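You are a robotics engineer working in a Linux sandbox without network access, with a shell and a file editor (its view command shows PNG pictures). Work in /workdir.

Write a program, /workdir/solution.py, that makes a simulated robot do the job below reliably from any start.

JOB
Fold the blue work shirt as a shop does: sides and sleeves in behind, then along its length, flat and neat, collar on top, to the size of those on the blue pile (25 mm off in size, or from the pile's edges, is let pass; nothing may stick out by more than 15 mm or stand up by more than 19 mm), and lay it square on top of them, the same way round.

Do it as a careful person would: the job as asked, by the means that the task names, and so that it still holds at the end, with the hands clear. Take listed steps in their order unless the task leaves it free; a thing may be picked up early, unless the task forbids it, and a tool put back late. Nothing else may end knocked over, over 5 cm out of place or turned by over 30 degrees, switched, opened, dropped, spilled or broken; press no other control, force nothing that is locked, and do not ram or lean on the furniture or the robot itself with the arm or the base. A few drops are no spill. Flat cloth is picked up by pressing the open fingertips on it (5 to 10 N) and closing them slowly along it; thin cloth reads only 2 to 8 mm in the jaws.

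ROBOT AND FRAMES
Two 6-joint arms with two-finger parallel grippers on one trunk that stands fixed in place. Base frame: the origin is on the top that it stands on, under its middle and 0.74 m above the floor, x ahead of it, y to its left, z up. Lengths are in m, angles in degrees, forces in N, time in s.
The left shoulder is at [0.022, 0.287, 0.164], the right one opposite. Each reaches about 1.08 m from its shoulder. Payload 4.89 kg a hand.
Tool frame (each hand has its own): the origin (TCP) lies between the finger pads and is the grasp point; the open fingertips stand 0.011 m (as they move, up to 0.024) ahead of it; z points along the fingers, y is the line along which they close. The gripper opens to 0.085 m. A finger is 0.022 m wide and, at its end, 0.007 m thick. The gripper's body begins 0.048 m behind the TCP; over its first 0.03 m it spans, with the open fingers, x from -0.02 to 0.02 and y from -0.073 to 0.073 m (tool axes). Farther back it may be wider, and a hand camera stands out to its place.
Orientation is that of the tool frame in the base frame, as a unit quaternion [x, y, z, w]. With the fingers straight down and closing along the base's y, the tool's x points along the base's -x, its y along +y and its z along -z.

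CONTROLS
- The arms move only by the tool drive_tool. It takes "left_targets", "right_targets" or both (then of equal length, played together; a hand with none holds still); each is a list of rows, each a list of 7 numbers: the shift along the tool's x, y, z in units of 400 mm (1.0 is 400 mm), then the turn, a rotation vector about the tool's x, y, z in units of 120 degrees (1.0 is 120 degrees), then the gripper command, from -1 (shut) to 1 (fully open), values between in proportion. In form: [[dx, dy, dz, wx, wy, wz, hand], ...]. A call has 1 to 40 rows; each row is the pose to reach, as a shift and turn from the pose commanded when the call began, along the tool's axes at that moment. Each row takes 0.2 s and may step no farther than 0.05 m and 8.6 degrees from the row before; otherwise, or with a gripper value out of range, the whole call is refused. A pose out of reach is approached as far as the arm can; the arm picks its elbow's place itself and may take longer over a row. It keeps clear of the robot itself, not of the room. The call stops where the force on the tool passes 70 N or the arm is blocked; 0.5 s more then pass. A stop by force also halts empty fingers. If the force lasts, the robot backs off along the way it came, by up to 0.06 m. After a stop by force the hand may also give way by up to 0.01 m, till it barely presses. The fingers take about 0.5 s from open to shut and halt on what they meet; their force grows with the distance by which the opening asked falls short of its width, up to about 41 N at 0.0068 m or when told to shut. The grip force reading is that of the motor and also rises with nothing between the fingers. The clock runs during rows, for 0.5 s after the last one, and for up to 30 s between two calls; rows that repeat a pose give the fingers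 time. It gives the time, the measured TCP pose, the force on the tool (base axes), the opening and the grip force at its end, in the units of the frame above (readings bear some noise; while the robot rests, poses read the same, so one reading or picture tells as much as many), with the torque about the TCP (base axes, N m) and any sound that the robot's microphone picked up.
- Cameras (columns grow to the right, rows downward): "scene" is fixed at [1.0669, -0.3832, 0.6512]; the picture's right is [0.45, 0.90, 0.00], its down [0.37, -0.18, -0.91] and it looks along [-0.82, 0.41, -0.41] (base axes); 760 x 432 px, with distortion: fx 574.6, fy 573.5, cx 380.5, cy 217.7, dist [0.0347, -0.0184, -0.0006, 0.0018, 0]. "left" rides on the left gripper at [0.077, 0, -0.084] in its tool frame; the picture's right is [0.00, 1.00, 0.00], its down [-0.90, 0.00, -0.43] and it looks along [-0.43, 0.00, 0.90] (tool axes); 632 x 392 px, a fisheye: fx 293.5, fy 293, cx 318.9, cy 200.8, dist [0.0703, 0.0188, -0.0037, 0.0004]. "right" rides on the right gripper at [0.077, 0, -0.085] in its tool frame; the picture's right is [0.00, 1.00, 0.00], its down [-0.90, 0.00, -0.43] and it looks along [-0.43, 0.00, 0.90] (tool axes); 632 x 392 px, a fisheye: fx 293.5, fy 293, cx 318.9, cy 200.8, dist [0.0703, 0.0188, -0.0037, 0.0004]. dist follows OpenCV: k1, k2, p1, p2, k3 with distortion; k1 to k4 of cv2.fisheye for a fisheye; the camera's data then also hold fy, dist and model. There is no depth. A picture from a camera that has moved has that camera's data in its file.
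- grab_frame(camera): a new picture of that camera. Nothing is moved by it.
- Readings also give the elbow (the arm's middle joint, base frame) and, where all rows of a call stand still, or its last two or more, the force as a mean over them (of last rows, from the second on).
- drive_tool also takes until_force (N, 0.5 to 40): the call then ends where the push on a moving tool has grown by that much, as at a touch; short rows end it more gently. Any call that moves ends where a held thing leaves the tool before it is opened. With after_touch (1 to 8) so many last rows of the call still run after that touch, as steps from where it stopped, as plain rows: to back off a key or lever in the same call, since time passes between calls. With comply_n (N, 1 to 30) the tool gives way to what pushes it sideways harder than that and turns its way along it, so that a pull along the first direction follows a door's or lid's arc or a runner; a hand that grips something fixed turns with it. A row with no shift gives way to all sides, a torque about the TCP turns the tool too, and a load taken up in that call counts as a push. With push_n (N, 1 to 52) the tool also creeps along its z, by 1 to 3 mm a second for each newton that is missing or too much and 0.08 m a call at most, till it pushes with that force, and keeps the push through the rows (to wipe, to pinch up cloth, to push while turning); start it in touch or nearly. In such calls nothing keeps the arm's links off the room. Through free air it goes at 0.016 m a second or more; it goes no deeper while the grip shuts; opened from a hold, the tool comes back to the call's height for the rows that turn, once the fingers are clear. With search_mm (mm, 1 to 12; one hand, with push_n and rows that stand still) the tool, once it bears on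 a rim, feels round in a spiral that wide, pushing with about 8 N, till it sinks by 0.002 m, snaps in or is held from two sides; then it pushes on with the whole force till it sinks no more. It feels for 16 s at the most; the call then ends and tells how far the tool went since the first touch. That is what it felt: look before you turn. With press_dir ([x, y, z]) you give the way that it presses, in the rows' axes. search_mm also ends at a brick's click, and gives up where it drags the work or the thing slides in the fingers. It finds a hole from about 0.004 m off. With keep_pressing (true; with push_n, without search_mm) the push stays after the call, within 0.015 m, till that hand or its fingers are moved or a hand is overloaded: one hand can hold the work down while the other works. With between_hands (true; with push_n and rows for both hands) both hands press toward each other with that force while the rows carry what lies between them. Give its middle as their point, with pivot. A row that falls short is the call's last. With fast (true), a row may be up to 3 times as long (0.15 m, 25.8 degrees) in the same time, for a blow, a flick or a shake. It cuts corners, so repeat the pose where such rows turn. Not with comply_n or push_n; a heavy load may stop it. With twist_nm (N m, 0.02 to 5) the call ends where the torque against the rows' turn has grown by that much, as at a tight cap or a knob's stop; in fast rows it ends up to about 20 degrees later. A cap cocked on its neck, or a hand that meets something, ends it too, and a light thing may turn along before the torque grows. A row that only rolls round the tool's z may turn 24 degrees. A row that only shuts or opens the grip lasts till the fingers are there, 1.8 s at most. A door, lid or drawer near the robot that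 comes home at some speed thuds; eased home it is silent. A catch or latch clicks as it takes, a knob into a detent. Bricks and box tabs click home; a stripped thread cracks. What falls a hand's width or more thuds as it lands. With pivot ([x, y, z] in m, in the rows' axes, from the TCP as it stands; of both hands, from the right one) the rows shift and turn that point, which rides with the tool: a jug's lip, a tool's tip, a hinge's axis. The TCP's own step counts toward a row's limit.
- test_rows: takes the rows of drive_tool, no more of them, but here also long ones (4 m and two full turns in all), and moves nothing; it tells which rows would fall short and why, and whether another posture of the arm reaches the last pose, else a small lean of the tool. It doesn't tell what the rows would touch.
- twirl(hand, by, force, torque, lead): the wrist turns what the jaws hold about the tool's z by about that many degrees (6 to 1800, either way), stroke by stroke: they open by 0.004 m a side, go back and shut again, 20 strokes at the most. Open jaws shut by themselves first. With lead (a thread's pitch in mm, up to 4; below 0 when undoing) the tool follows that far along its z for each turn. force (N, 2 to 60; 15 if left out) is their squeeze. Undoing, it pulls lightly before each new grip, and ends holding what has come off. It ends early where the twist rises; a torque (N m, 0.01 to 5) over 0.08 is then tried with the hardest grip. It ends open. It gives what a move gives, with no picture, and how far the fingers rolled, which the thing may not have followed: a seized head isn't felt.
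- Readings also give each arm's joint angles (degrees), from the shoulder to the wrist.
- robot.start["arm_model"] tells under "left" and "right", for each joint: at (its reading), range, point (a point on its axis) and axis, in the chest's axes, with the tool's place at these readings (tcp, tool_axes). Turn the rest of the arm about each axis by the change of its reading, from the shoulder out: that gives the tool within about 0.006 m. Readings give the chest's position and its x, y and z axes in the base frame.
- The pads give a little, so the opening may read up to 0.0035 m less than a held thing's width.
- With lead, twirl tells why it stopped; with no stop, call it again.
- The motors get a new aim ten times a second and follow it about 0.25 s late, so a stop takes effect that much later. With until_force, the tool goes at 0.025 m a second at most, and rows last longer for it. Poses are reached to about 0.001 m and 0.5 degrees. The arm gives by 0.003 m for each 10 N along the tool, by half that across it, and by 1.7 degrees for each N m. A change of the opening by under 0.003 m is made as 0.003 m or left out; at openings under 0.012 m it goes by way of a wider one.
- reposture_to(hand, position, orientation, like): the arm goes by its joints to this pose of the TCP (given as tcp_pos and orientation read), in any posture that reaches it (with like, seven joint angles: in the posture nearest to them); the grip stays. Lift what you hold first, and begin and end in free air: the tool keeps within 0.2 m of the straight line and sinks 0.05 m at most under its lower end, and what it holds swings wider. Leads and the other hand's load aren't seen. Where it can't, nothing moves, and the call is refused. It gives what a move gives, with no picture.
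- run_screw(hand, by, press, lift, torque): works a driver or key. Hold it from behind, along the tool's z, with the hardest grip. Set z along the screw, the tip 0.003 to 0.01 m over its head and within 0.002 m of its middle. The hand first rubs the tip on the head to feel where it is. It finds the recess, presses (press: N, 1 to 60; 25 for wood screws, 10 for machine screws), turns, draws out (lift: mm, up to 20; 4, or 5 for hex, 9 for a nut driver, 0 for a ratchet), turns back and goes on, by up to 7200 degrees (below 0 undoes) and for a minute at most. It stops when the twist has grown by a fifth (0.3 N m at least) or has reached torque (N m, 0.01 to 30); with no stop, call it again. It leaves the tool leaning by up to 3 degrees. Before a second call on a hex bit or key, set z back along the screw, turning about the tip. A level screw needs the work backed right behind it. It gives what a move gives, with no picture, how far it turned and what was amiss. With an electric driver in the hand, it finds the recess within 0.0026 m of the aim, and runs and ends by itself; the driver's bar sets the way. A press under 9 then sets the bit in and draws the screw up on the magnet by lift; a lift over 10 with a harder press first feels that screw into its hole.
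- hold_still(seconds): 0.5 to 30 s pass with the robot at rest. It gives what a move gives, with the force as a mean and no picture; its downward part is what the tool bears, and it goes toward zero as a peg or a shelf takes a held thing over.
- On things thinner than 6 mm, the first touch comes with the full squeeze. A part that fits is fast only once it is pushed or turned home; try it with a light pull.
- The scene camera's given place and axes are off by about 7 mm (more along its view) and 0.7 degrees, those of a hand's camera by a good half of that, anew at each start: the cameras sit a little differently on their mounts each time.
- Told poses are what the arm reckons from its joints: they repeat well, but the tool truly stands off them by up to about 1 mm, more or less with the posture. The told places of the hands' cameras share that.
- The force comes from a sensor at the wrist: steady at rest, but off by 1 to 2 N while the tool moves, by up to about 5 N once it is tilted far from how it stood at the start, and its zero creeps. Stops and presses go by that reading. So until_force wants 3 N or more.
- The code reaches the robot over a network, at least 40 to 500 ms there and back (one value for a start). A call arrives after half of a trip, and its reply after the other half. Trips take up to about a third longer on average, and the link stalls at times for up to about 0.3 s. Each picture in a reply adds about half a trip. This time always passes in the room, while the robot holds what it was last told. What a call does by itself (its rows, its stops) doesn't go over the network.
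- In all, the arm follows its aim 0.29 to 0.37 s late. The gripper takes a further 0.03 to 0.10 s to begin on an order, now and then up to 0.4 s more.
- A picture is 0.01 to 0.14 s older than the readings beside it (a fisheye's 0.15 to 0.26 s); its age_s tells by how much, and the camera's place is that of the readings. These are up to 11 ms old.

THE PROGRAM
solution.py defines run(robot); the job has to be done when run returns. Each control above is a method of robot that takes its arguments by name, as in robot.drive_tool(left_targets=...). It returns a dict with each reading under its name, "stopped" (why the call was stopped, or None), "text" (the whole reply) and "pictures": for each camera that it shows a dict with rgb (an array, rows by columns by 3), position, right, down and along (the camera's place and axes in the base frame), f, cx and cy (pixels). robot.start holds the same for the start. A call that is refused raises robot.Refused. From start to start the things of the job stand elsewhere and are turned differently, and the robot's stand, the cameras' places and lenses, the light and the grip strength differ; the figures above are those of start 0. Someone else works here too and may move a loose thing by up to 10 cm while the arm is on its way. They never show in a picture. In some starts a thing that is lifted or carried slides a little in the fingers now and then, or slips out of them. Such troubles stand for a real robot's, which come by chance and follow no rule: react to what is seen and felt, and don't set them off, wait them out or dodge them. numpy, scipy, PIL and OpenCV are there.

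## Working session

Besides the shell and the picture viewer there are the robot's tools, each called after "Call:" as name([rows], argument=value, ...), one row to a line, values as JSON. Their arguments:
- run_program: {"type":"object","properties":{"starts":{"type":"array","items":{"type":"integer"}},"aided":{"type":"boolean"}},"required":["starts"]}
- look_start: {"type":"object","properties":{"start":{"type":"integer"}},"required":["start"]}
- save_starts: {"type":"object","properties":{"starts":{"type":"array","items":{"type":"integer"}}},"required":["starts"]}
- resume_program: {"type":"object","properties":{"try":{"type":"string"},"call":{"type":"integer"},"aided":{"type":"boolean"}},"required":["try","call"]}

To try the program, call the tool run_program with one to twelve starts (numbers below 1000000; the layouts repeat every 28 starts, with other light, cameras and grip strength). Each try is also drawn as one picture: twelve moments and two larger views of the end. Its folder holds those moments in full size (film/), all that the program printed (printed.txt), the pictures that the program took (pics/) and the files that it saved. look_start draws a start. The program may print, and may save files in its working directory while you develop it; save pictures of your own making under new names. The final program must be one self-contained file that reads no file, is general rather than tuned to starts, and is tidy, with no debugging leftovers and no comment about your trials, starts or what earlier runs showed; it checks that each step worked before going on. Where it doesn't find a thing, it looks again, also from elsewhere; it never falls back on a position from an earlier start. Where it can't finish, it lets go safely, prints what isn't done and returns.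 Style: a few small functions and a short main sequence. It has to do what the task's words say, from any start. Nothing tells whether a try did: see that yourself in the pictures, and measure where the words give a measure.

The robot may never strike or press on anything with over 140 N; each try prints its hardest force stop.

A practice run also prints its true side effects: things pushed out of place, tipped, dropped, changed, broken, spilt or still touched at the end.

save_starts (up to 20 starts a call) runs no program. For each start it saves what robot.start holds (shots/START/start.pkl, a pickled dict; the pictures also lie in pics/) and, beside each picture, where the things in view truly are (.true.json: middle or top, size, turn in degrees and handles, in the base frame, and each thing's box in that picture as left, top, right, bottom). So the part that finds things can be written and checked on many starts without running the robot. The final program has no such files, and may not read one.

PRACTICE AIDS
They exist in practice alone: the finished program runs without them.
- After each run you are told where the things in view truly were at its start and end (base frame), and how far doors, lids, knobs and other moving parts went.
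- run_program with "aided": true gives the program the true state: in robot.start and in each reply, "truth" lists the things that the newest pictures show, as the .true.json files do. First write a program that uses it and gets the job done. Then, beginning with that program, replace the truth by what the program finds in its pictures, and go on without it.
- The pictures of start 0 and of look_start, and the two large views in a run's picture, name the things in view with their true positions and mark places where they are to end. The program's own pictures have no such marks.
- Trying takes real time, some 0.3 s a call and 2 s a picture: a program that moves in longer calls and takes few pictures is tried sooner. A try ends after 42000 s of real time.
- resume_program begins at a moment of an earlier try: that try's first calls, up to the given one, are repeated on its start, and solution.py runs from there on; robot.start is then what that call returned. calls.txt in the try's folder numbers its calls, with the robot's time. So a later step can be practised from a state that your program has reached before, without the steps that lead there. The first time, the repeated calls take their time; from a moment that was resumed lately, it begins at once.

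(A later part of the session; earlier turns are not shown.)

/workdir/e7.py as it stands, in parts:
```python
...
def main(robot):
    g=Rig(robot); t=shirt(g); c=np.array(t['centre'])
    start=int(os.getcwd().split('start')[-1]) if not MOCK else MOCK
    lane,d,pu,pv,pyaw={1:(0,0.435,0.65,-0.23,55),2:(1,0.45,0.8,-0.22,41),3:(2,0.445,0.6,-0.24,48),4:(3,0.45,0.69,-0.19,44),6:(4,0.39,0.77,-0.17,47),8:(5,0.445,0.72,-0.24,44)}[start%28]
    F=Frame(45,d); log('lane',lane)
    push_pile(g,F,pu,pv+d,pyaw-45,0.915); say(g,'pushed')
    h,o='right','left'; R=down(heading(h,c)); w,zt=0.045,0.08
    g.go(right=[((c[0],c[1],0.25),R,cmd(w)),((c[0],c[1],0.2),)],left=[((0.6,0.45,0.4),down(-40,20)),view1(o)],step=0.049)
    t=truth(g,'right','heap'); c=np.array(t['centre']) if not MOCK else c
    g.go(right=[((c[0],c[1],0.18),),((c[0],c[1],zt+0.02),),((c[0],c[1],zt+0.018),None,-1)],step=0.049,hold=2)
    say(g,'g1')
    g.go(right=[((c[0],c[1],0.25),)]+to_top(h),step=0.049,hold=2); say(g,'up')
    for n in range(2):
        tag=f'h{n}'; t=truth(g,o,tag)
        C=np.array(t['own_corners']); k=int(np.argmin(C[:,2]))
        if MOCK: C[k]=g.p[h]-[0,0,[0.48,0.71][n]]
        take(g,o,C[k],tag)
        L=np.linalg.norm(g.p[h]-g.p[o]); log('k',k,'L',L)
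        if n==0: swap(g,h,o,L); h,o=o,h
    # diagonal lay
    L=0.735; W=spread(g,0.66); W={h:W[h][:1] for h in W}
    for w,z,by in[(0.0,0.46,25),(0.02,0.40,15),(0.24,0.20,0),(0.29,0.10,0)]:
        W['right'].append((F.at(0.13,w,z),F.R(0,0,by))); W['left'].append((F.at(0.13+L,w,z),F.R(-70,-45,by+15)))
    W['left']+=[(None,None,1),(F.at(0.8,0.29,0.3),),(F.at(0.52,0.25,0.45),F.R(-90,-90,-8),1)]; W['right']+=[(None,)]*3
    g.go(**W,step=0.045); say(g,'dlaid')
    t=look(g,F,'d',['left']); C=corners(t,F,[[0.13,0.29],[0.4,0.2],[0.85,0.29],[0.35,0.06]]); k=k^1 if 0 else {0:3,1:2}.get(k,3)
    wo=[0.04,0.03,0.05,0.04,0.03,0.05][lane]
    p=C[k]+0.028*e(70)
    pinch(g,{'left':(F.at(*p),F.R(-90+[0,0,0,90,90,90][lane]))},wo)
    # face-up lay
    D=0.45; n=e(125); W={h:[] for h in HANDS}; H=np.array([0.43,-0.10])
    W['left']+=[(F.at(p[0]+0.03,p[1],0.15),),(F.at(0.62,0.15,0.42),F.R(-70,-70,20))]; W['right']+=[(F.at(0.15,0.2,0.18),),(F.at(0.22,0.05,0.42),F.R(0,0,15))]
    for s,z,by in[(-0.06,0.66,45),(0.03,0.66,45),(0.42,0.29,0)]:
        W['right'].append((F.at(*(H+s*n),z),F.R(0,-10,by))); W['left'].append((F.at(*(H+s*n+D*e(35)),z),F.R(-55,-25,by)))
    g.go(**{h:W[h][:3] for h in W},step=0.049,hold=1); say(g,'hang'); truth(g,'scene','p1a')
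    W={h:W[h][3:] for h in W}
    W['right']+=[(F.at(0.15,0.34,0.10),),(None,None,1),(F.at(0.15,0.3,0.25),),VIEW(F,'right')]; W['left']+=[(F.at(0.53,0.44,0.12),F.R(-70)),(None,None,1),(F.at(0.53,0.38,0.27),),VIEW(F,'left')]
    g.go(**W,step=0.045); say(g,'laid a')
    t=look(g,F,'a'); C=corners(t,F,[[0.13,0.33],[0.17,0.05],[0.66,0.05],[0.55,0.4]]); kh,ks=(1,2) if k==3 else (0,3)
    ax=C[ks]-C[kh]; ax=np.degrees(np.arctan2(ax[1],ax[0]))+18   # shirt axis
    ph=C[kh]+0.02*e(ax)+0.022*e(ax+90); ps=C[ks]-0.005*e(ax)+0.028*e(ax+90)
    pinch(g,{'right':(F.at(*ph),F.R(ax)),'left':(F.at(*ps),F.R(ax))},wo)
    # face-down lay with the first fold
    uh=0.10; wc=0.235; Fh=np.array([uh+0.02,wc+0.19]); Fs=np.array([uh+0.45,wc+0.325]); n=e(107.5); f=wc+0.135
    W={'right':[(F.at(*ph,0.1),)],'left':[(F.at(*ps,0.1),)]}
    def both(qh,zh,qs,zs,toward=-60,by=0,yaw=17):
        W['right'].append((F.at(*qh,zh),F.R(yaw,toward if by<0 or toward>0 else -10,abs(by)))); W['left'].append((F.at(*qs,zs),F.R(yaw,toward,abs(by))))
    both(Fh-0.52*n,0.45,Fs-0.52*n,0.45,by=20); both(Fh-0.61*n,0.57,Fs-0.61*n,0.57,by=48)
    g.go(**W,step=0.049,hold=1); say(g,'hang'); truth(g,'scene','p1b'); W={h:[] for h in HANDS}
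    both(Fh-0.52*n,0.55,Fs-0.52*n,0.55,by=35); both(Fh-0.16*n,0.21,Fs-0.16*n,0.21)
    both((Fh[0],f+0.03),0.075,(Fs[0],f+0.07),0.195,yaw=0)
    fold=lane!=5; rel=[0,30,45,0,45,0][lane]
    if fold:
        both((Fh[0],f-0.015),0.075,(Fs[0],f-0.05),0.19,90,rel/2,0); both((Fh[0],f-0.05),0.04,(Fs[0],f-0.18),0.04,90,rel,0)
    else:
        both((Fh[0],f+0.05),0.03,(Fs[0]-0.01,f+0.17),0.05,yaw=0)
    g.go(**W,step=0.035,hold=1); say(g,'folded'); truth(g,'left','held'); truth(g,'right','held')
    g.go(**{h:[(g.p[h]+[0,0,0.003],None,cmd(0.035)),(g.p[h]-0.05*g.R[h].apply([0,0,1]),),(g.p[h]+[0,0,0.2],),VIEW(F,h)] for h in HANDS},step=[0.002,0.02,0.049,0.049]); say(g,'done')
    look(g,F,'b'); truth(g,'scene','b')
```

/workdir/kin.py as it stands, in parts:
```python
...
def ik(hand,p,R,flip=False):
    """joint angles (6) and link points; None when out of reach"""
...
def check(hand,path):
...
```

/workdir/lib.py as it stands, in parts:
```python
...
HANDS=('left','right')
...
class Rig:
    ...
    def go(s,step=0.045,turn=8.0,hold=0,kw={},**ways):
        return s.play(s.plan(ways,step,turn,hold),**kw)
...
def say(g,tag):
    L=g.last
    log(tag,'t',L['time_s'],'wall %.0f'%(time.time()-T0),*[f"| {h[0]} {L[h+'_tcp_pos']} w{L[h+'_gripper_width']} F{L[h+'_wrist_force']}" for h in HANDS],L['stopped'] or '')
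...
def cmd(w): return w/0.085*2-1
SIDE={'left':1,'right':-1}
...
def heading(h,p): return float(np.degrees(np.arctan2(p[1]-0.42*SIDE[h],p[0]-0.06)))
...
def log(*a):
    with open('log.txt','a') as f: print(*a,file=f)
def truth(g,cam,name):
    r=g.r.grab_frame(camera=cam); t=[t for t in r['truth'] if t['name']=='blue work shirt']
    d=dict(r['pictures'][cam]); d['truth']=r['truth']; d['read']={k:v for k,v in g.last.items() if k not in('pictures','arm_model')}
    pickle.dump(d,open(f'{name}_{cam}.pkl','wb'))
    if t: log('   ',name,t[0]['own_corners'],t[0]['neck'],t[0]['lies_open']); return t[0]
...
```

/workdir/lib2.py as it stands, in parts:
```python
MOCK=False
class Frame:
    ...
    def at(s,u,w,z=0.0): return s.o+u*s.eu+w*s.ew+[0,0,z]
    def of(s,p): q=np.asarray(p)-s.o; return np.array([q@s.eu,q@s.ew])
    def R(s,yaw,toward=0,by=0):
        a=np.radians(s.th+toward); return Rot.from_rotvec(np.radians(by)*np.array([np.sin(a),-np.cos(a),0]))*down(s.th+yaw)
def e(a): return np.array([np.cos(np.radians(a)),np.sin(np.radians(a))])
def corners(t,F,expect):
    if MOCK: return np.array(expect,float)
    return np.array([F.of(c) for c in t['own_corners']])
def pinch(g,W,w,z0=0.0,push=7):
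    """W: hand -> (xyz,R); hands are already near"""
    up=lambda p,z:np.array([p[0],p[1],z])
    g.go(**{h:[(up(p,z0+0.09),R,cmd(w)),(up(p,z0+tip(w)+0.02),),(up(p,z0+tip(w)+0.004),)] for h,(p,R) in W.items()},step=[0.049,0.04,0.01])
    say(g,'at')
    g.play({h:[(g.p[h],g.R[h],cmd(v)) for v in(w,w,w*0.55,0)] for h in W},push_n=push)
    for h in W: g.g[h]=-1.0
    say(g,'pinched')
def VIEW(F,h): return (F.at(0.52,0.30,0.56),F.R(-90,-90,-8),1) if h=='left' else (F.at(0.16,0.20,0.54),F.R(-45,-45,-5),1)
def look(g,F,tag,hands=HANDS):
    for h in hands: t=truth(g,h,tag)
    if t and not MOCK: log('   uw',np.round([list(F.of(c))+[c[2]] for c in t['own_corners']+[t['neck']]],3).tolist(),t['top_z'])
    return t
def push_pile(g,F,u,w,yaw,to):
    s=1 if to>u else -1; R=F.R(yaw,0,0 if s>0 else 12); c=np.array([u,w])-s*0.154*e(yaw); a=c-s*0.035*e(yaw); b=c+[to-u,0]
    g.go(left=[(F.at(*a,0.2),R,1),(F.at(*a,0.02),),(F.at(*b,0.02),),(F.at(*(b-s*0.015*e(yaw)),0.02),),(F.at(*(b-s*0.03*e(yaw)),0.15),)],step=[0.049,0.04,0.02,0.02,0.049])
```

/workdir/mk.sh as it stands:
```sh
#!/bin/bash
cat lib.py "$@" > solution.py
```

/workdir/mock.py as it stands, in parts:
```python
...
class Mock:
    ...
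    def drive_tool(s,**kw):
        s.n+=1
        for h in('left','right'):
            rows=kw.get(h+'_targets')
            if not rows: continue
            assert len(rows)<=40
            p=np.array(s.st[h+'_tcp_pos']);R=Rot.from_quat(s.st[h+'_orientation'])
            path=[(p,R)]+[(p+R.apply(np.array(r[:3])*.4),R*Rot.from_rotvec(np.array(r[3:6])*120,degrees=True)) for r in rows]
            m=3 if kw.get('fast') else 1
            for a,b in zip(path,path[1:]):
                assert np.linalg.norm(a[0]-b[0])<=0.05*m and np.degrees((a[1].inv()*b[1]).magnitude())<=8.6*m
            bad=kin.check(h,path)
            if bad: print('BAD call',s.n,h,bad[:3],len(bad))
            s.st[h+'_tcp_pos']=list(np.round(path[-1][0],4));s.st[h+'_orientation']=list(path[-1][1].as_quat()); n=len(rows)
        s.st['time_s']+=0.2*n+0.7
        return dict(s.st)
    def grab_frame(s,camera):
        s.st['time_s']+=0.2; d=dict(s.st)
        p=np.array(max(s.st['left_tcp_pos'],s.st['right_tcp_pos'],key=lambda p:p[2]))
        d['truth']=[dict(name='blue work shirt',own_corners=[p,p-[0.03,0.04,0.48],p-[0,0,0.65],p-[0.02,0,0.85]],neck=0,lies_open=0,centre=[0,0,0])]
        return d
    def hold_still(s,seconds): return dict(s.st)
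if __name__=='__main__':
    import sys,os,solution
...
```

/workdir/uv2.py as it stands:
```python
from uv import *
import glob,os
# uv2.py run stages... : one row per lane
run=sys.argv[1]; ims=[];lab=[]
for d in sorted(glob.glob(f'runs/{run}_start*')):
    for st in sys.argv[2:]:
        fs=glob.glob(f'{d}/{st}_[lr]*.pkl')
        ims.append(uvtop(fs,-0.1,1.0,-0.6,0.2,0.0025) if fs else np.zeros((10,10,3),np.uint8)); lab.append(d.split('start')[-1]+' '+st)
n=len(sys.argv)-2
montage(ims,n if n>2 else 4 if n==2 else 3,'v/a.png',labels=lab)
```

View /workdir/v/b.png

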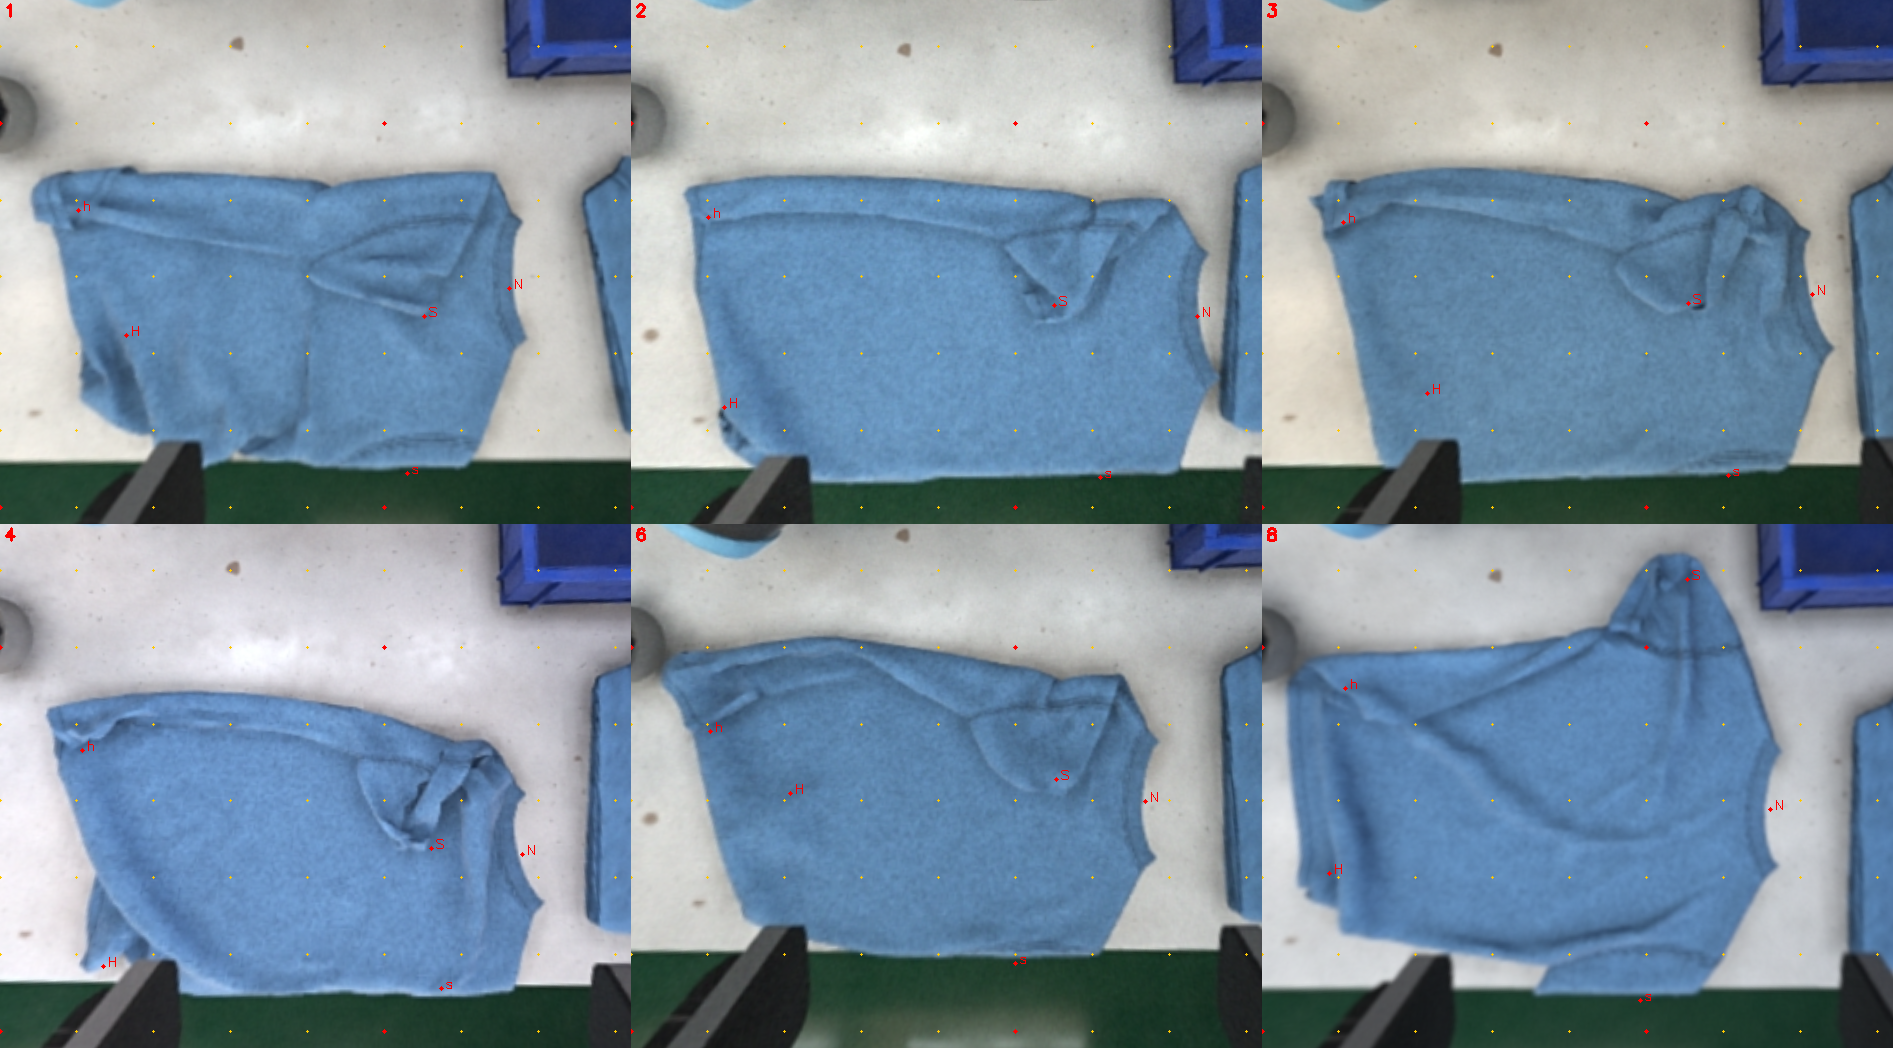

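View /workdir/v/a.png

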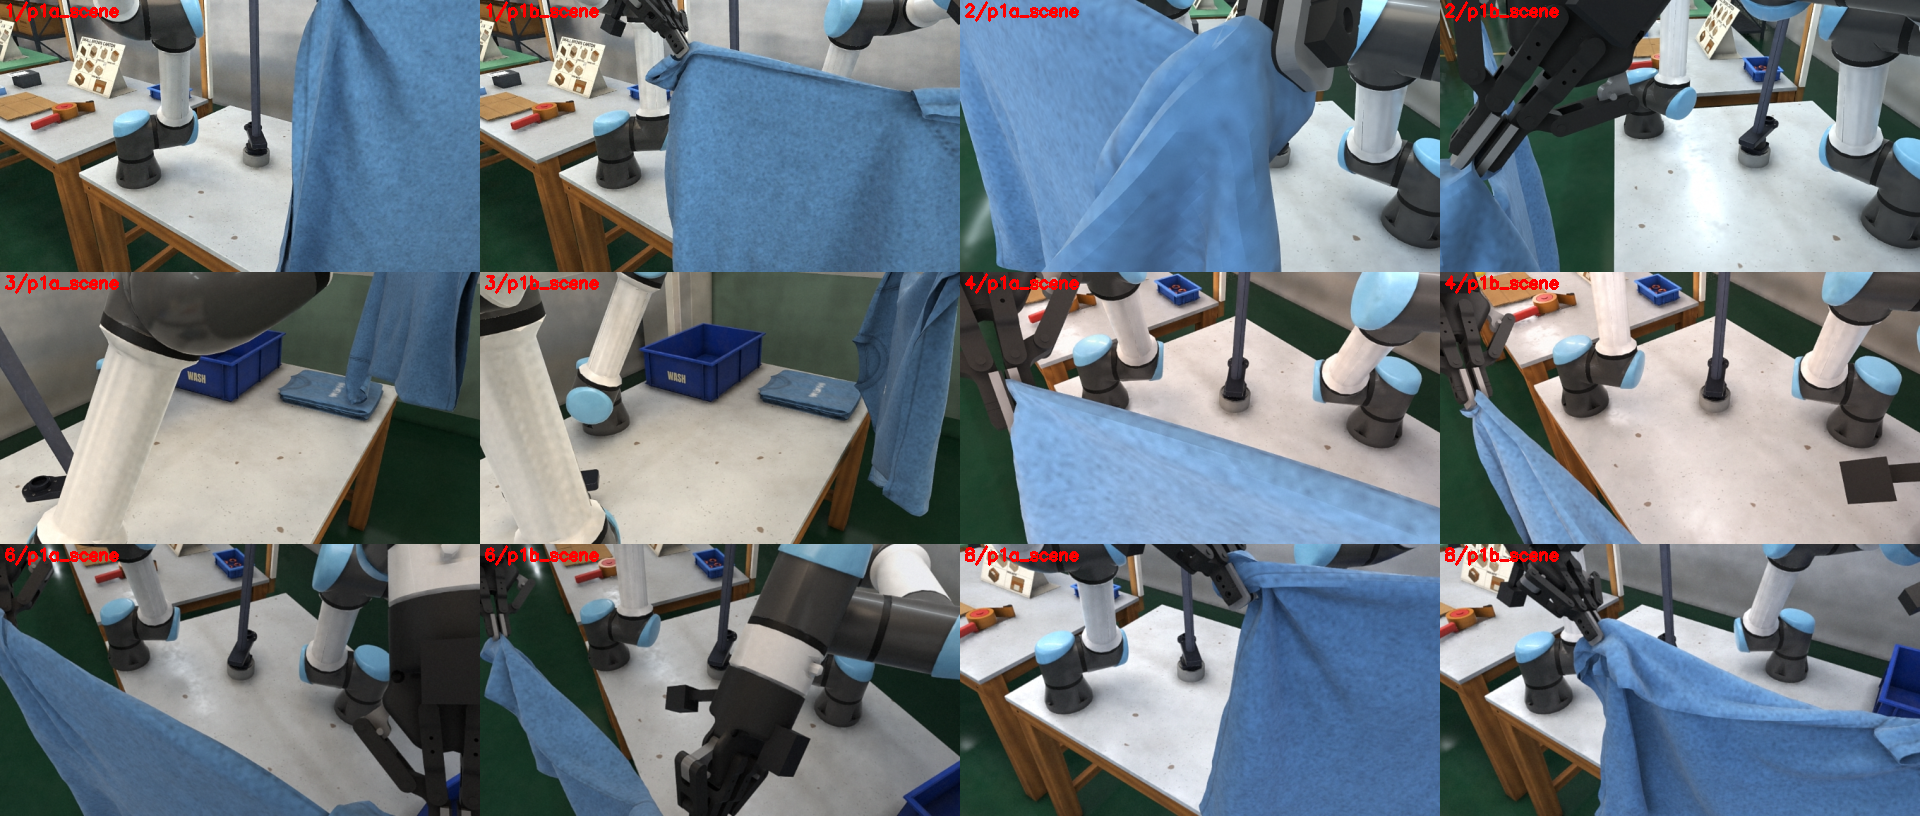

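```bash
cd /workdir && python3 - <<'EOF'
s=open('mock.py').read()
s=s.replace("        s.st['time_s']+=0.2*n+0.7\n","        s.clear(paths,n); s.st['time_s']+=0.2*n+0.7\n")
s=s.replace("        s.n+=1\n","        s.n+=1; paths={h:[(np.array(s.st[h+'_tcp_pos']),Rot.from_quat(s.st[h+'_orientation']))] for h in('left','right')}\n")
s=s.replace("            bad=kin.check(h,path)\n","            bad=kin.check(h,path); paths[h]=path\n")
s=s.replace("    def grab_frame","""    def clear(s,paths,n):
        worst={}
        for i in range(1,n+1):
            B={h:kin.balls(h,*P[min(i,len(P)-1)]) for h,P in paths.items()}
            if any(b is None for b in B.values()): continue
            a,b=B['left'],B['right']
            c={'arms':(np.linalg.norm(a[:,None,:3]-b[None,:,:3],axis=2)-a[:,None,3]-b[None,:,3]).min()}
            for h,b in B.items():
                c['pole '+h]=(np.hypot(b[:,0]+0.05,b[:,1])-b[:,3]-np.where(b[:,2]-b[:,3]<0.11,0.06,0.02)).min()
                c['table '+h]=(b[:,2]-b[:,3]).min()+0.015
                if s.d:
                    u=(b[:,0]+b[:,1])*.7071; w=(b[:,1]-b[:,0])*.7071+s.d
                    c['crate '+h]=(np.linalg.norm(np.maximum([0.62-u,0.52-w,b[:,2]-0.16],0),axis=0)-b[:,3]).min()
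                c['self '+h]=(np.linalg.norm(b[:10,None,:3]-b[None,28:,:3],axis=2)-b[:10,None,3]-b[None,28:,3]).min()
            for k,v in c.items():
                if v<0.02 and v<worst.get(k,(9,))[0]: worst[k]=(round(float(v),3),i)
        if worst: print('NEAR call',s.n,worst)
    d=None
    def grab_frame""")
open('mock.py','w').write(s)
s=open('kin.py').read()
s=s.replace("if __name__","""def balls(hand,p,R):
    s=ik(hand,p,R)
    if s is None: return None
    P=s[1]; out=[]
    for i,j,r,n in[(0,1,0.055,10),(2,3,0.045,10),(3,4,0.05,4),(4,5,0.05,4),(5,6,0.045,4),(6,7,0.04,3)]:
        out+=[[*(P[i]+t*(P[j]-P[i])),r] for t in np.linspace(0,1,n)]
    out[-1][3]=0.025
    y=R.apply([0,1,0]); z=R.apply([0,0,1])
    out+=[[*P[9],0.025],[*(p-0.06*z+0.045*y),0.02],[*(p-0.06*z-0.045*y),0.02]]
    return np.array(out)
if __name__""")
open('kin.py','w').write(s)
s=open('e7.py').read()
open('e8.py','w').write(s[:s.index('    # diagonal lay')].replace("F=Frame(45,d); log('lane',lane)","F=Frame(45,d); log('lane',lane)\n    if MOCK: robot.d=d")+'''    # diagonal lay
    L=0.735; W={h:[] for h in HANDS}
    W['left'].append((F.at(0.62,0.15,0.80),F.R(-70,-70,70))); W['right'].append((F.at(0.25,0.08,0.42),F.R(20,20,55)))
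    for w,z,by in[(0.03,0.52,25),(0.07,0.44,15),(0.31,0.22,0),(0.35,0.10,0)]:
        W['right'].append((F.at(0.15,w,z),F.R(0,0,by))); W['left'].append((F.at(0.15+L,w,z),F.R(-70,-45,by*1.4+8)))
    W['left']+=[(None,None,1),(F.at(0.82,0.32,0.3),),(F.at(0.55,0.28,0.48),F.R(-90,-90,-8),1)]; W['right']+=[(None,)]*3
    g.go(**W,step=0.045); say(g,'dlaid')
    t=look(g,F,'d',['left']); C=corners(t,F,[[0.13,0.29],[0.4,0.2],[0.85,0.29],[0.35,0.04],[0.72,0.1]])
    def fit(P,T):
        """template (a,b) -> table (u,w); P,T two points each"""
        P=np.array(P);T=np.array(T)[:,::-1]; z=lambda v:v[0]+1j*v[1]; r=z(P[1]-P[0])/z(T[1]-T[0]); log('   fit scale',round(abs(r),3)); r/=abs(r)
        def f(a,b): q=z(P.mean(0))+r*(b+1j*a-z(T.mean(0))); return np.array([q.real,q.imag])
        return f,np.degrees(np.angle(r))
    f,ax=fit([C[4],C[3]],[(0,0.64),(-0.36,0.485)]); wo=[0.03,0.04,0.025,0.03,0.04,0.025][lane]
    p=f(-0.20,0.575); p[1]=max(p[1],0.02)
    pinch(g,{'left':(F.at(*p),F.R(ax))},wo)
    def lay(tag,D,uh,C,end,z0,rot=0,rel=0):
        """lift what both hands hold, hang it beyond the edge and drag it in"""
        W={h:[(g.p[h]+[0,0,0.12],)] for h in HANDS}
        def both(w,z,by,tw=(0,-70)):
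            for h,q,t in(('right',np.zeros(2),tw[0]),('left',D*e(rot),tw[1])):
                W[h].append((F.at(*(np.array([uh,end])+q+(w-end)*e(rot+90)),z),F.R(rot,t,by*(1 if h=='left' or tw[0] else 0.5))))
        both(0.08,0.38,15); both(C-z0-0.06,z0,45)
        g.go(**W,step=0.049,hold=1); say(g,'hang'); truth(g,'scene',tag); W={h:[] for h in HANDS}
        both(C-z0+0.02,z0-0.02,35); both(min(end-0.03,C-0.09),0.09,0); both(end,0.035,rel,(-90,-90))
        g.go(**W,step=0.04,hold=1); say(g,'laid'); release()
    def release(hands=HANDS,op=0.035):
        g.go(**{h:[(g.p[h]+[0,0,0.003],None,cmd(op)),(g.p[h]-0.05*g.R[h].apply([0,0,1]),),(g.p[h]+[0,0,0.2],),VIEW(F,h)] for h in hands},step=[0.002,0.025,0.049,0.049]); say(g,'released')
    lay('ha',0.545,0.13,0.49,0.39,0.58)
    t=look(g,F,'a'); C=corners(t,F,[[0.13,0.33],[0.12,0.04],[0.6,0.0],[0.55,0.4],[0.74,0.25]])
    f,ax=fit([C[1],C[4]],[(-0.212,0.012),(0,0.64)])
    pinch(g,{'right':(F.at(*f(-0.14,0.025)),F.R(ax)),'left':(F.at(*f(-0.14,0.60)),F.R(ax))},wo)
    end,rot,rel=[(0.39,0,0),(0.39,4,0),(0.385,0,25),(0.40,5,0),(0.38,3,15),(0.42,2,0)][lane]
    lay('hb',0.575,0.11,end+0.035,end,0.54,rot,rel)
    t=look(g,F,'b'); C=corners(t,F,[[0.11,0.04],[0.1,0.3],[0.55,0.2],[0.55,0],[0.735,0.25]])
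    f,ax=fit([C[0],C[4]],[(-0.212,0.012),(0,0.64)])
    # second side
    a3=-0.14; two=lane in(2,4)
    if two: T={'right':(-0.195,0.025),'left':(-0.19,0.58)}
    else:
        a=-0.33
        while f(a,0.575+0.68*(a+0.2))[1]<0.025 and a<-0.2: a+=0.005
        T={'right':(-0.195,0.025),'left':(a,0.575+0.68*(a+0.2))}
    log('side',T)
    pinch(g,{h:(F.at(*f(*T[h])),F.R(ax)) for h in HANDS},wo)
    rel=[0,25,25,0,0,25][lane]
    def arc(h,t,over=0.0):
        r=a3-T[h][0]+0.008; return (F.at(*f(a3-r*np.cos(t)+over,T[h][1]),max(0.034,0.024+0.8*r*np.sin(t))),F.R(ax,ax-90,rel*t/np.pi))
    g.go(**{h:[arc(h,t) for t in np.radians([45,90,135,180])] for h in HANDS},step=0.025,hold=1); say(g,'side'); release()
    t=look(g,F,'c')
    if two:
        p=corners(t,F,[[0.11,0.04],[0.1,0.3],[0.55,0.2],[0.55,0.03],[0.735,0.25]])[3]+[-0.005,0.025]; p[1]=max(p[1],0.02)
        pinch(g,{'left':(F.at(*p),F.R(ax))},wo)
        g.go(left=[(F.at(*f(-0.17,0.48),0.12),),(F.at(*f(-0.04,0.48),0.13),),(F.at(*f(0.055,0.48),0.04),)],step=0.03,hold=1); release(['left'])
        look(g,F,'c2')
    # length
    along=lane%2==0
    T={'right':(-0.115,0.605),'left':(0.115,0.605)}
    pinch(g,{'right':(F.at(*f(*T['right'])),F.R(ax,ax,16)),'left':(F.at(*f(*T['left'])),F.R(ax-90*along))},wo,0.003)
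    W={h:[] for h in HANDS}; sl=0.07
    for b,z,by in[(0.56,0.16,15),(0.40+sl,0.33,10),(0.22+sl,0.27,0),(0.03+sl,0.10,0),(-0.02+sl,0.04,0)]:
        for h in HANDS: W[h].append((F.at(*f(T[h][0],b),z),F.R(ax,ax,by) if h=='right' else F.R(ax-90*along,90,15)))
    g.go(**W,step=0.035,hold=1); say(g,'length'); release()
    t=look(g,F,'e'); C=corners(t,F,[[0,0]]*4+[[0.11,0.25]])
    fe=C[4]+0.355*e(ax)
    to=max(pu,fe[0]+0.19); push_pile(g,F,0.915,pv+d,pyaw-45,to); say(g,'pushed')
    g.go(left=[VIEW(F,'left')],step=0.049); look(g,F,'f',['left'])
    r=g.r.grab_frame(camera='left'); P=[t for t in r['truth'] if t['name'].startswith('folded')]
    pc,py=(F.of(P[0]['centre']),(P[0]['yaw']-45+45)%90-45) if P else (np.array([to,pv+d]),pyaw-45); log('pile',P)
    pinch(g,{h:(F.at(*(fe-0.025*e(ax)+SIDE[h]*0.11*e(ax+90))),F.R(ax+(-90 if h=='left' else 90)*(lane<3))) for h in HANDS},0.045,0.015)
    W={h:[] for h in HANDS}; y0={h:ax+(-90 if h=='left' else 90)*(lane<3) for h in HANDS}
    def hold(c,yaw,z,by):
        for h in HANDS: W[h].append((F.at(*(c+SIDE[h]*0.11*e(yaw+90)),z),F.R(y0[h]+yaw-ax,0,by) if h=='right' else F.R(y0[h]+yaw-ax,90,0)))
    m=fe-0.025*e(ax); yl=py-90
    hold(m+[0,0],ax,0.12,0); hold(m+[-0.03,-0.03],ax-20,0.32,10); hold(pc-0.2*e(yl),yl,0.47,30)
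    g.go(**W,step=0.035,hold=1); say(g,'carried'); truth(g,'scene','hc'); W={h:[] for h in HANDS}
    hold(pc-0.17*e(yl),yl,0.40,25); hold(pc+0.13*e(yl),yl,0.12,15); hold(pc+0.165*e(yl),yl,0.08,15)
    g.go(**W,step=0.03,hold=1); say(g,'placed'); release(op=0.045)
    look(g,F,'g'); truth(g,'scene','g')
''')
s=open('lib2.py').read()
s=s.replace("for c in t['own_corners']])\ndef pinch","for c in t['own_corners']+[t['neck']]])\ndef pinch")
open('lib2.py','w').write(s)
EOF
./mk.sh lib2.py e8.py && python3 mock.py 1 2 6 8 | cut -c1-330
```

```text
pushed 6.9; g1 14.3; up 19.6; h0 took 24.8; swapped 31.1; h1 took 36.5; dlaid 46.7; at 50.4; pinched 51.9; BAD call 14 left [(18, 'reach'), (19, 'reach')] 2
hang 56.4; BAD call 15 left [(0, 'reach'), (1, 'reach')] 2
laid 61.7; released 66.4; at 70.7; pinched 72.2; BAD call 19 left [(15, 'reach'), (16, 'reach')] 2
hang 76.1; BAD call 20 left [(0, 'reach'), (1, 'reach')] 2
laid 81.4; released 86.1; at 90.4; pinched 91.9; side 95.2; released 99.9; at 104.8; pinched 106.3; length 112.6; released 117.1; pushed 126.0; at 134.6; pinched 136.1; carried 141.0; placed 145.9; released 150.4; 
pushed 5.3; g1 12.3; up 17.6; h0 took 22.8; swapped 29.1; h1 took 34.5; dlaid 44.7; at 48.4; pinched 49.9; BAD call 14 left [(17, 'limit', array([12., 51.,  2., 93., 81., 60.])), (18, 'reach'), (19, 'reach')] 3
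hang 54.4; BAD call 15 left [(0, 'reach'), (1, 'reach'), (2, 'reach')] 3
laid 59.7; released 64.4; at 68.7; pinched 70.2; BAD call 19 left [(15, 'reach'), (16, 'reach')] 2
hang 74.1; BAD call 20 left [(0, 'reach')] 1
laid 79.4; released 84.1; at 88.4; pinched 89.9; side 93.2; released 97.9; at 102.8; pinched 104.3; length 110.6; released 115.3; pushed 122.8; at 131.4; pinched 132.9; BAD call 34 right [(21, 'reach'), (22, 'reach'), (23, 'reach')] 6
carried 138.8; BAD call 35 right [(0, 'reach'), (1, 'reach'), (2, 'reach')] 11
placed 143.7; BAD call 36 left [(8, 'reach')] 1
BAD call 36 right [(8, 'reach')] 1
released 148.6; 
pushed 5.5; g1 12.7; up 18.0; h0 took 23.2; swapped 29.5; h1 took 34.9; dlaid 45.1; at 48.8; pinched 50.3; hang 54.8; NEAR call 15 {'pole right': (0.01, 21)}
laid 60.1; NEAR call 16 {'pole right': (0.01, 1)}
released 64.8; at 69.1; pinched 70.6; hang 74.5; NEAR call 20 {'pole right': (-0.011, 22)}
laid 79.8; NEAR call 21 {'pole right': (-0.011, 2), 'crate left': (0.018, 4)}
released 84.5; at 88.8; pinched 90.3; side 92.8; released 97.5; at 101.8; pinched 103.3; released 111.7; at 116.6; pinched 118.1; length 124.4; released 128.9; pushed 136.6; at 144.2; pinched 145.7; BAD call 38 right [(21, 'reach'), (22, 'reach'), (23, 'reach')] 5
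carried 151.4; BAD call 39 right [(0, 'reach'), (1, 'reach'), (2, 'reach')] 9
placed 156.3; BAD call 40 right [(8, 'reach')] 1
released 161.0; 
pushed 6.1; g1 13.1; up 18.4; h0 took 23.6; swapped 29.9; h1 took 35.3; dlaid 45.5; at 49.2; pinched 50.7; BAD call 14 left [(18, 'reach'), (19, 'reach')] 2
hang 55.2; BAD call 15 left [(0, 'reach'), (1, 'reach'), (2, 'reach')] 3
laid 60.5; released 65.2; at 69.5; pinched 71.0; hang 74.7; NEAR call 20 {'crate left': (0.015, 22), 'pole right': (0.008, 21)}
laid 80.0; NEAR call 21 {'crate left': (0.015, 4), 'pole right': (0.008, 1)}
released 84.7; at 89.0; pinched 90.5; side 93.8; released 98.5; at 103.4; pinched 104.9; length 111.2; released 115.9; pushed 124.2; at 131.6; pinched 133.1; BAD call 34 right [(22, 'reach'), (23, 'reach'), (24, 'reach')] 3
carried 138.6; BAD call 35 right [(0, 'reach'), (1, 'reach'), (2, 'reach')] 4
placed 143.5; released 148.2; 
```

```bash
cd /workdir && cat >> lib2.py <<'EOF'
def stretch(h,p,R):
    """shoulder-to-wrist distance that this pose asks for"""
    z=R.apply([0,0,1]); W=p-0.242*z-[0.06,0.42*SIDE[h],0.164]
    q=np.arctan2(W[1],W[0])+SIDE[h]*np.arcsin(min(1,0.134/np.hypot(*W[:2]))); l=np.array([-np.sin(q),np.cos(q),0]); k=np.cross(z,l)
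    W=W-0.1*k/np.linalg.norm(k); return np.linalg.norm(W-(W@l)*l)
def reach(h,p,R,limit=0.80):
    a=np.radians(heading(h,p)); step=Rot.from_rotvec(np.radians(2)*np.array([np.sin(a),-np.cos(a),0]))
    for _ in range(40):
        if stretch(h,p,R)<limit: break
        R=step*R
    return p,R
EOF
python3 - <<'EOF'
s=open('/workdir/e8.py').read()
s=s.replace("W[h].append((F.at(*(np.array([uh,end])+q+(w-end)*e(rot+90)),z),F.R(rot,t,by*(1 if h=='left' or tw[0] else 0.5))))","W[h].append(reach(h,F.at(*(np.array([uh,end])+q+(w-end)*e(rot+90)),z),F.R(rot,t,by*(tw[0]!=0))))")
s=s.replace("both(C-z0-0.06,z0,45)","both(min(-0.05,C-z0-0.03),z0,45)").replace("0.49,0.39,0.58)","0.49,0.38,0.54)").replace("end,0.54,rot,rel)","end,0.50,rot,rel)")
s=s.replace("W[h].append((F.at(*(c+SIDE[h]*0.11*e(yaw+90)),z),F.R(y0[h]+yaw-ax,0,by) if h=='right' else F.R(y0[h]+yaw-ax,90,0)))","W[h].append(reach(h,F.at(*(c+SIDE[h]*0.11*e(yaw+90)),z),F.R(y0[h]+yaw-ax)))")
s=s.replace("(g.p[h]+[0,0,0.2],),VIEW(F,h)]","reach(h,g.p[h]+[0,0,0.2],g.R[h]),VIEW(F,h)]")
s=s.replace("(0.38,3,15),(0.42,2,0)","(0.37,3,0),(0.41,2,0)")
open('/workdir/e8.py','w').write(s)
EOF
./mk.sh lib2.py e8.py && python3 mock.py 1 2 3 4 6 8 | cut -c1-330
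```

```text
pushed 6.9; g1 14.3; up 19.6; h0 took 24.8; swapped 31.1; h1 took 36.5; dlaid 46.7; at 50.4; pinched 51.9; hang 56.0; laid 60.9; released 65.6; at 69.9; pinched 71.4; hang 74.9; laid 79.6; released 84.3; at 88.6; pinched 90.1; side 93.4; released 98.1; at 103.0; pinched 104.5; length 110.8; released 115.3; pushed 124.2; at 132.8
pushed 5.3; g1 12.3; up 17.6; h0 took 22.8; swapped 29.1; h1 took 34.5; dlaid 44.7; at 48.4; pinched 49.9; hang 54.0; laid 58.9; released 63.6; at 67.9; pinched 69.4; hang 72.9; laid 77.6; released 82.3; at 86.6; pinched 88.1; side 91.4; released 96.1; at 101.0; pinched 102.5; length 108.8; released 113.5; pushed 121.0; at 129.6
pushed 7.5; g1 14.7; up 20.0; h0 took 25.2; swapped 31.5; h1 took 36.9; dlaid 47.1; at 50.8; pinched 52.3; hang 56.4; laid 61.3; released 66.0; at 70.3; pinched 71.8; hang 75.3; NEAR call 20 {'pole right': (0.006, 21)}
laid 80.4; NEAR call 21 {'pole right': (-0.001, 4)}
released 85.1; at 89.4; pinched 90.9; side 93.4; released 98.1; at 102.4; pinched 103.9; released 112.3; at 117.2; pinched 118.7; length 125.0; released 129.5; pushed 138.4; at 146.8; pinched 148.3; carried 153.4; placed 158.3; released 162.8; 
pushed 6.3; g1 13.3; up 18.6; h0 took 23.8; swapped 30.1; h1 took 35.5; dlaid 45.7; at 49.4; pinched 50.9; hang 55.0; laid 59.9; released 64.6; at 68.9; pinched 70.4; hang 73.9; NEAR call 20 {'crate left': (0.005, 18)}
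laid 78.6; NEAR call 21 {'crate left': (0.005, 1)}
released 83.3; at 87.6; pinched 89.1; side 92.4; released 97.1; at 102.0; pinched 103.5; length 109.8; released 114.5; pushed 123.0; at 130.4; pinched 131.9; carried 137.4; placed 142.3; released 146.8; 
pushed 5.5; g1 12.7; up 18.0; h0 took 23.2; swapped 29.5; h1 took 34.9; dlaid 45.1; at 48.8; pinched 50.3; hang 54.4; NEAR call 15 {'pole right': (0.014, 19)}
laid 59.3; NEAR call 16 {'pole right': (0.014, 1)}
released 64.0; at 68.3; pinched 69.8; hang 73.3; NEAR call 20 {'pole right': (0.006, 19)}
laid 78.0; NEAR call 21 {'pole right': (0.006, 2)}
released 82.7; at 87.0; pinched 88.5; side 91.0; released 95.7; at 100.0; pinched 101.5; released 109.9; at 114.8; pinched 116.3; length 122.6; released 127.1; pushed 134.8; at 142.4; pinched 143.9; carried 149.6; placed 154.5; released 159.2; 
pushed 6.1; g1 13.1; up 18.4; h0 took 23.6; swapped 29.9; h1 took 35.3; dlaid 45.5; at 49.2; pinched 50.7; hang 54.8; laid 59.7; released 64.4; at 68.7; pinched 70.2; hang 73.7; NEAR call 20 {'pole right': (0.015, 18)}
laid 78.4; NEAR call 21 {'pole right': (0.015, 1)}
released 83.1; at 87.4; pinched 88.9; side 92.2; released 96.9; at 101.8; pinched 103.3; length 109.6; released 114.3; pushed 122.6; at 130.0; pinched 131.5; carried 137.0; placed 141.9; released 146.6; 
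```

```bash
cd /workdir && sed -i 's/(0.385,0,25)/(0.38,0,20)/' e8.py && ./mk.sh lib2.py e8.py
```

```text
(no output)
```

Call:
run_program(starts=[1,2,3,4,6,8], aided=true)

```text
start 1: the program ran to its end; ended at 165 s after 58 calls; force stops 0; side effects: shirt pile was pushed out of place; picture: runs/013_start1/film.png
truly, at the start (base frame, m): blue work shirt middle [0.283, -0.019, 0.045], its own corners (two of the hem, then the upper outer ends) [[0.275, -0.028, 0.055], [0.361, -0.056, 0.002], [0.294, -0.044, 0.001], [0.35, 0.087, 0.001]], the middle of its top edge [0.307, 0.011, 0.004], 13% lying open; folded blue work shirt middle [0.622, 0.302, 0.029], turned 55.0 degrees; folded blue work shirt middle [0.618, 0.305, 0.009], turned 53.0 degrees
truly, at the end (base frame, m): blue work shirt middle [0.336, 0.009, 0.017], its own corners (two of the hem, then the upper outer ends) [[0.273, -0.115, 0.01], [0.19, -0.028, 0.005], [0.301, 0.043, 0.005], [0.407, -0.049, 0.038]], the middle of its top edge [0.27, -0.017, 0.025], 28% lying open

start 2: the program ran to its end; ended at 147 s after 47 calls; force stops 0; side effects: shirt pile tipped; shirt pile tipped; shirt pile on the floor; shirt pile on the floor; shirt pile was pushed out of place; shirt pile was pushed out of place; picture: runs/013_start2/film.png
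truly, at the start (base frame, m): blue work shirt middle [0.339, -0.027, 0.045], its own corners (two of the hem, then the upper outer ends) [[0.329, -0.034, 0.055], [0.408, -0.079, 0.002], [0.345, -0.053, 0.001], [0.427, 0.063, 0.001]], the middle of its top edge [0.369, -0.003, 0.004], 13% lying open; folded blue work shirt middle [0.718, 0.412, 0.029], turned 41.0 degrees; folded blue work shirt middle [0.724, 0.425, 0.009], turned 39.0 degrees
truly, at the end (base frame, m): blue work shirt middle [0.472, 0.196, 0.012], its own corners (two of the hem, then the upper outer ends) [[0.299, -0.097, 0.011], [0.234, -0.049, 0.004], [0.64, 0.296, 0.006], [0.593, 0.327, 0.017]], the middle of its top edge [0.63, 0.438, 0.002], 50% lying open

start 3: the program ran to its end; ended at 122 s after 49 calls; force stops 0; side effects: work shirt on the floor; shirt pile was pushed out of place; picture: runs/013_start3/film.png
truly, at the start (base frame, m): blue work shirt middle [0.331, -0.038, 0.045], its own corners (two of the hem, then the upper outer ends) [[0.327, -0.049, 0.055], [0.417, -0.049, 0.002], [0.349, -0.058, 0.001], [0.363, 0.084, 0.001]], the middle of its top edge [0.345, -0.002, 0.004], 13% lying open; folded blue work shirt middle [0.59, 0.256, 0.029], turned 48.0 degrees; folded blue work shirt middle [0.59, 0.263, 0.009], turned 45.0 degrees
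truly, at the end (base frame, m): blue work shirt middle [0.859, 0.107, -0.712], its own corners (two of the hem, then the upper outer ends) [[0.737, 0.109, -0.738], [0.838, 0.059, -0.739], [1.007, -0.077, -0.739], [0.919, 0.209, -0.733]], the middle of its top edge [0.97, 0.171, -0.717], 22% lying open; folded blue work shirt middle [0.836, 0.471, 0.029], turned 39.0 degrees; folded blue work shirt middle [0.796, 0.483, 0.009], turned 47.0 degrees

start 4: the program ran to its end; ended at 129 s after 58 calls; force stops 1, the hardest at 70 N; side effects: shirt pile was pushed out of place; picture: runs/013_start4/film.png
truly, at the start (base frame, m): blue work shirt middle [0.319, 0.046, 0.045], its own corners (two of the hem, then the upper outer ends) [[0.311, 0.037, 0.055], [0.395, 0.005, 0.002], [0.329, 0.021, 0.001], [0.391, 0.149, 0.001]], the middle of its top edge [0.345, 0.075, 0.004], 13% lying open; folded blue work shirt middle [0.625, 0.355, 0.029], turned 44.0 degrees; folded blue work shirt middle [0.628, 0.366, 0.009], turned 42.0 degrees
truly, at the end (base frame, m): blue work shirt middle [0.676, 0.265, 0.009], its own corners (two of the hem, then the upper outer ends) [[0.561, 0.059, 0.002], [0.847, 0.169, -0.128], [0.685, 0.401, 0.04], [0.845, 0.241, 0.002]], the middle of its top edge [0.595, 0.465, 0.002], 30% lying open

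start 6: the program ran to its end; ended at 207 s after 64 calls; force stops 1, the hardest at 73 N; side effects: none; picture: runs/013_start6/film.png
truly, at the start (base frame, m): blue work shirt middle [0.365, 0.058, 0.045], its own corners (two of the hem, then the upper outer ends) [[0.362, 0.046, 0.055], [0.452, 0.054, 0.001], [0.385, 0.039, 0.001], [0.385, 0.182, 0.001]], the middle of its top edge [0.376, 0.095, 0.004], 13% lying open; folded blue work shirt middle [0.667, 0.428, 0.029], turned 47.0 degrees; folded blue work shirt middle [0.667, 0.437, 0.009], turned 44.0 degrees
truly, at the end (base frame, m): blue work shirt middle [0.318, 0.054, 0.02], its own corners (two of the hem, then the upper outer ends) [[0.191, -0.058, 0.01], [0.153, 0.024, 0.007], [0.249, -0.054, 0.019], [0.332, 0.058, 0.021]], the middle of its top edge [0.361, -0.046, 0.03], 23% lying open

start 8: the program ran to its end; ended at 167 s after 58 calls; force stops 0; side effects: none; picture: runs/013_start8/film.png
truly, at the start (base frame, m): blue work shirt middle [0.306, -0.031, 0.045], its own corners (two of the hem, then the upper outer ends) [[0.299, -0.041, 0.055], [0.389, -0.057, 0.002], [0.32, -0.054, 0.001], [0.359, 0.083, 0.001]], the middle of its top edge [0.327, 0.002, 0.004], 13% lying open; folded blue work shirt middle [0.674, 0.339, 0.029], turned 44.0 degrees; folded blue work shirt middle [0.677, 0.35, 0.009], turned 41.0 degrees
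truly, at the end (base frame, m): blue work shirt middle [0.271, 0.065, 0.017], its own corners (two of the hem, then the upper outer ends) [[0.211, -0.133, 0.014], [0.178, -0.05, 0.015], [0.246, 0.016, 0.01], [0.273, 0.017, 0.005]], the middle of its top edge [0.143, 0.042, 0.019], 25% lying open
```

```bash
cd /workdir && python3 uv2.py 013 d a b c; cp v/a.png v/b.png; python3 uv2.py 013 c2 e f g; grep -hE 'resync|Traceback|Error' runs/013_start*/log.txt | cut -c1-200
```

```text
  resync right 0.0742 None ['right hand out of reach, approached as far as the arm can: row 15 (row 15: joint 3 at its end (1 is at the shoulder); short by 0.023 m and 2.0 degrees)']
  resync left 0.0609 None ['right hand out of reach, approached as far as the arm can: row 15 (row 15: joint 3 at its end (1 is at the shoulder); short by 0.023 m and 2.0 degrees)']
  resync left 0.089 None ['left hand out of reach, approached as far as the arm can: row 37 (row 37: joint 3 at its end (1 is at the shoulder); short by 0.007 m and 0.0 degrees)']
Traceback (most recent call last):
Traceback (most recent call last):
```

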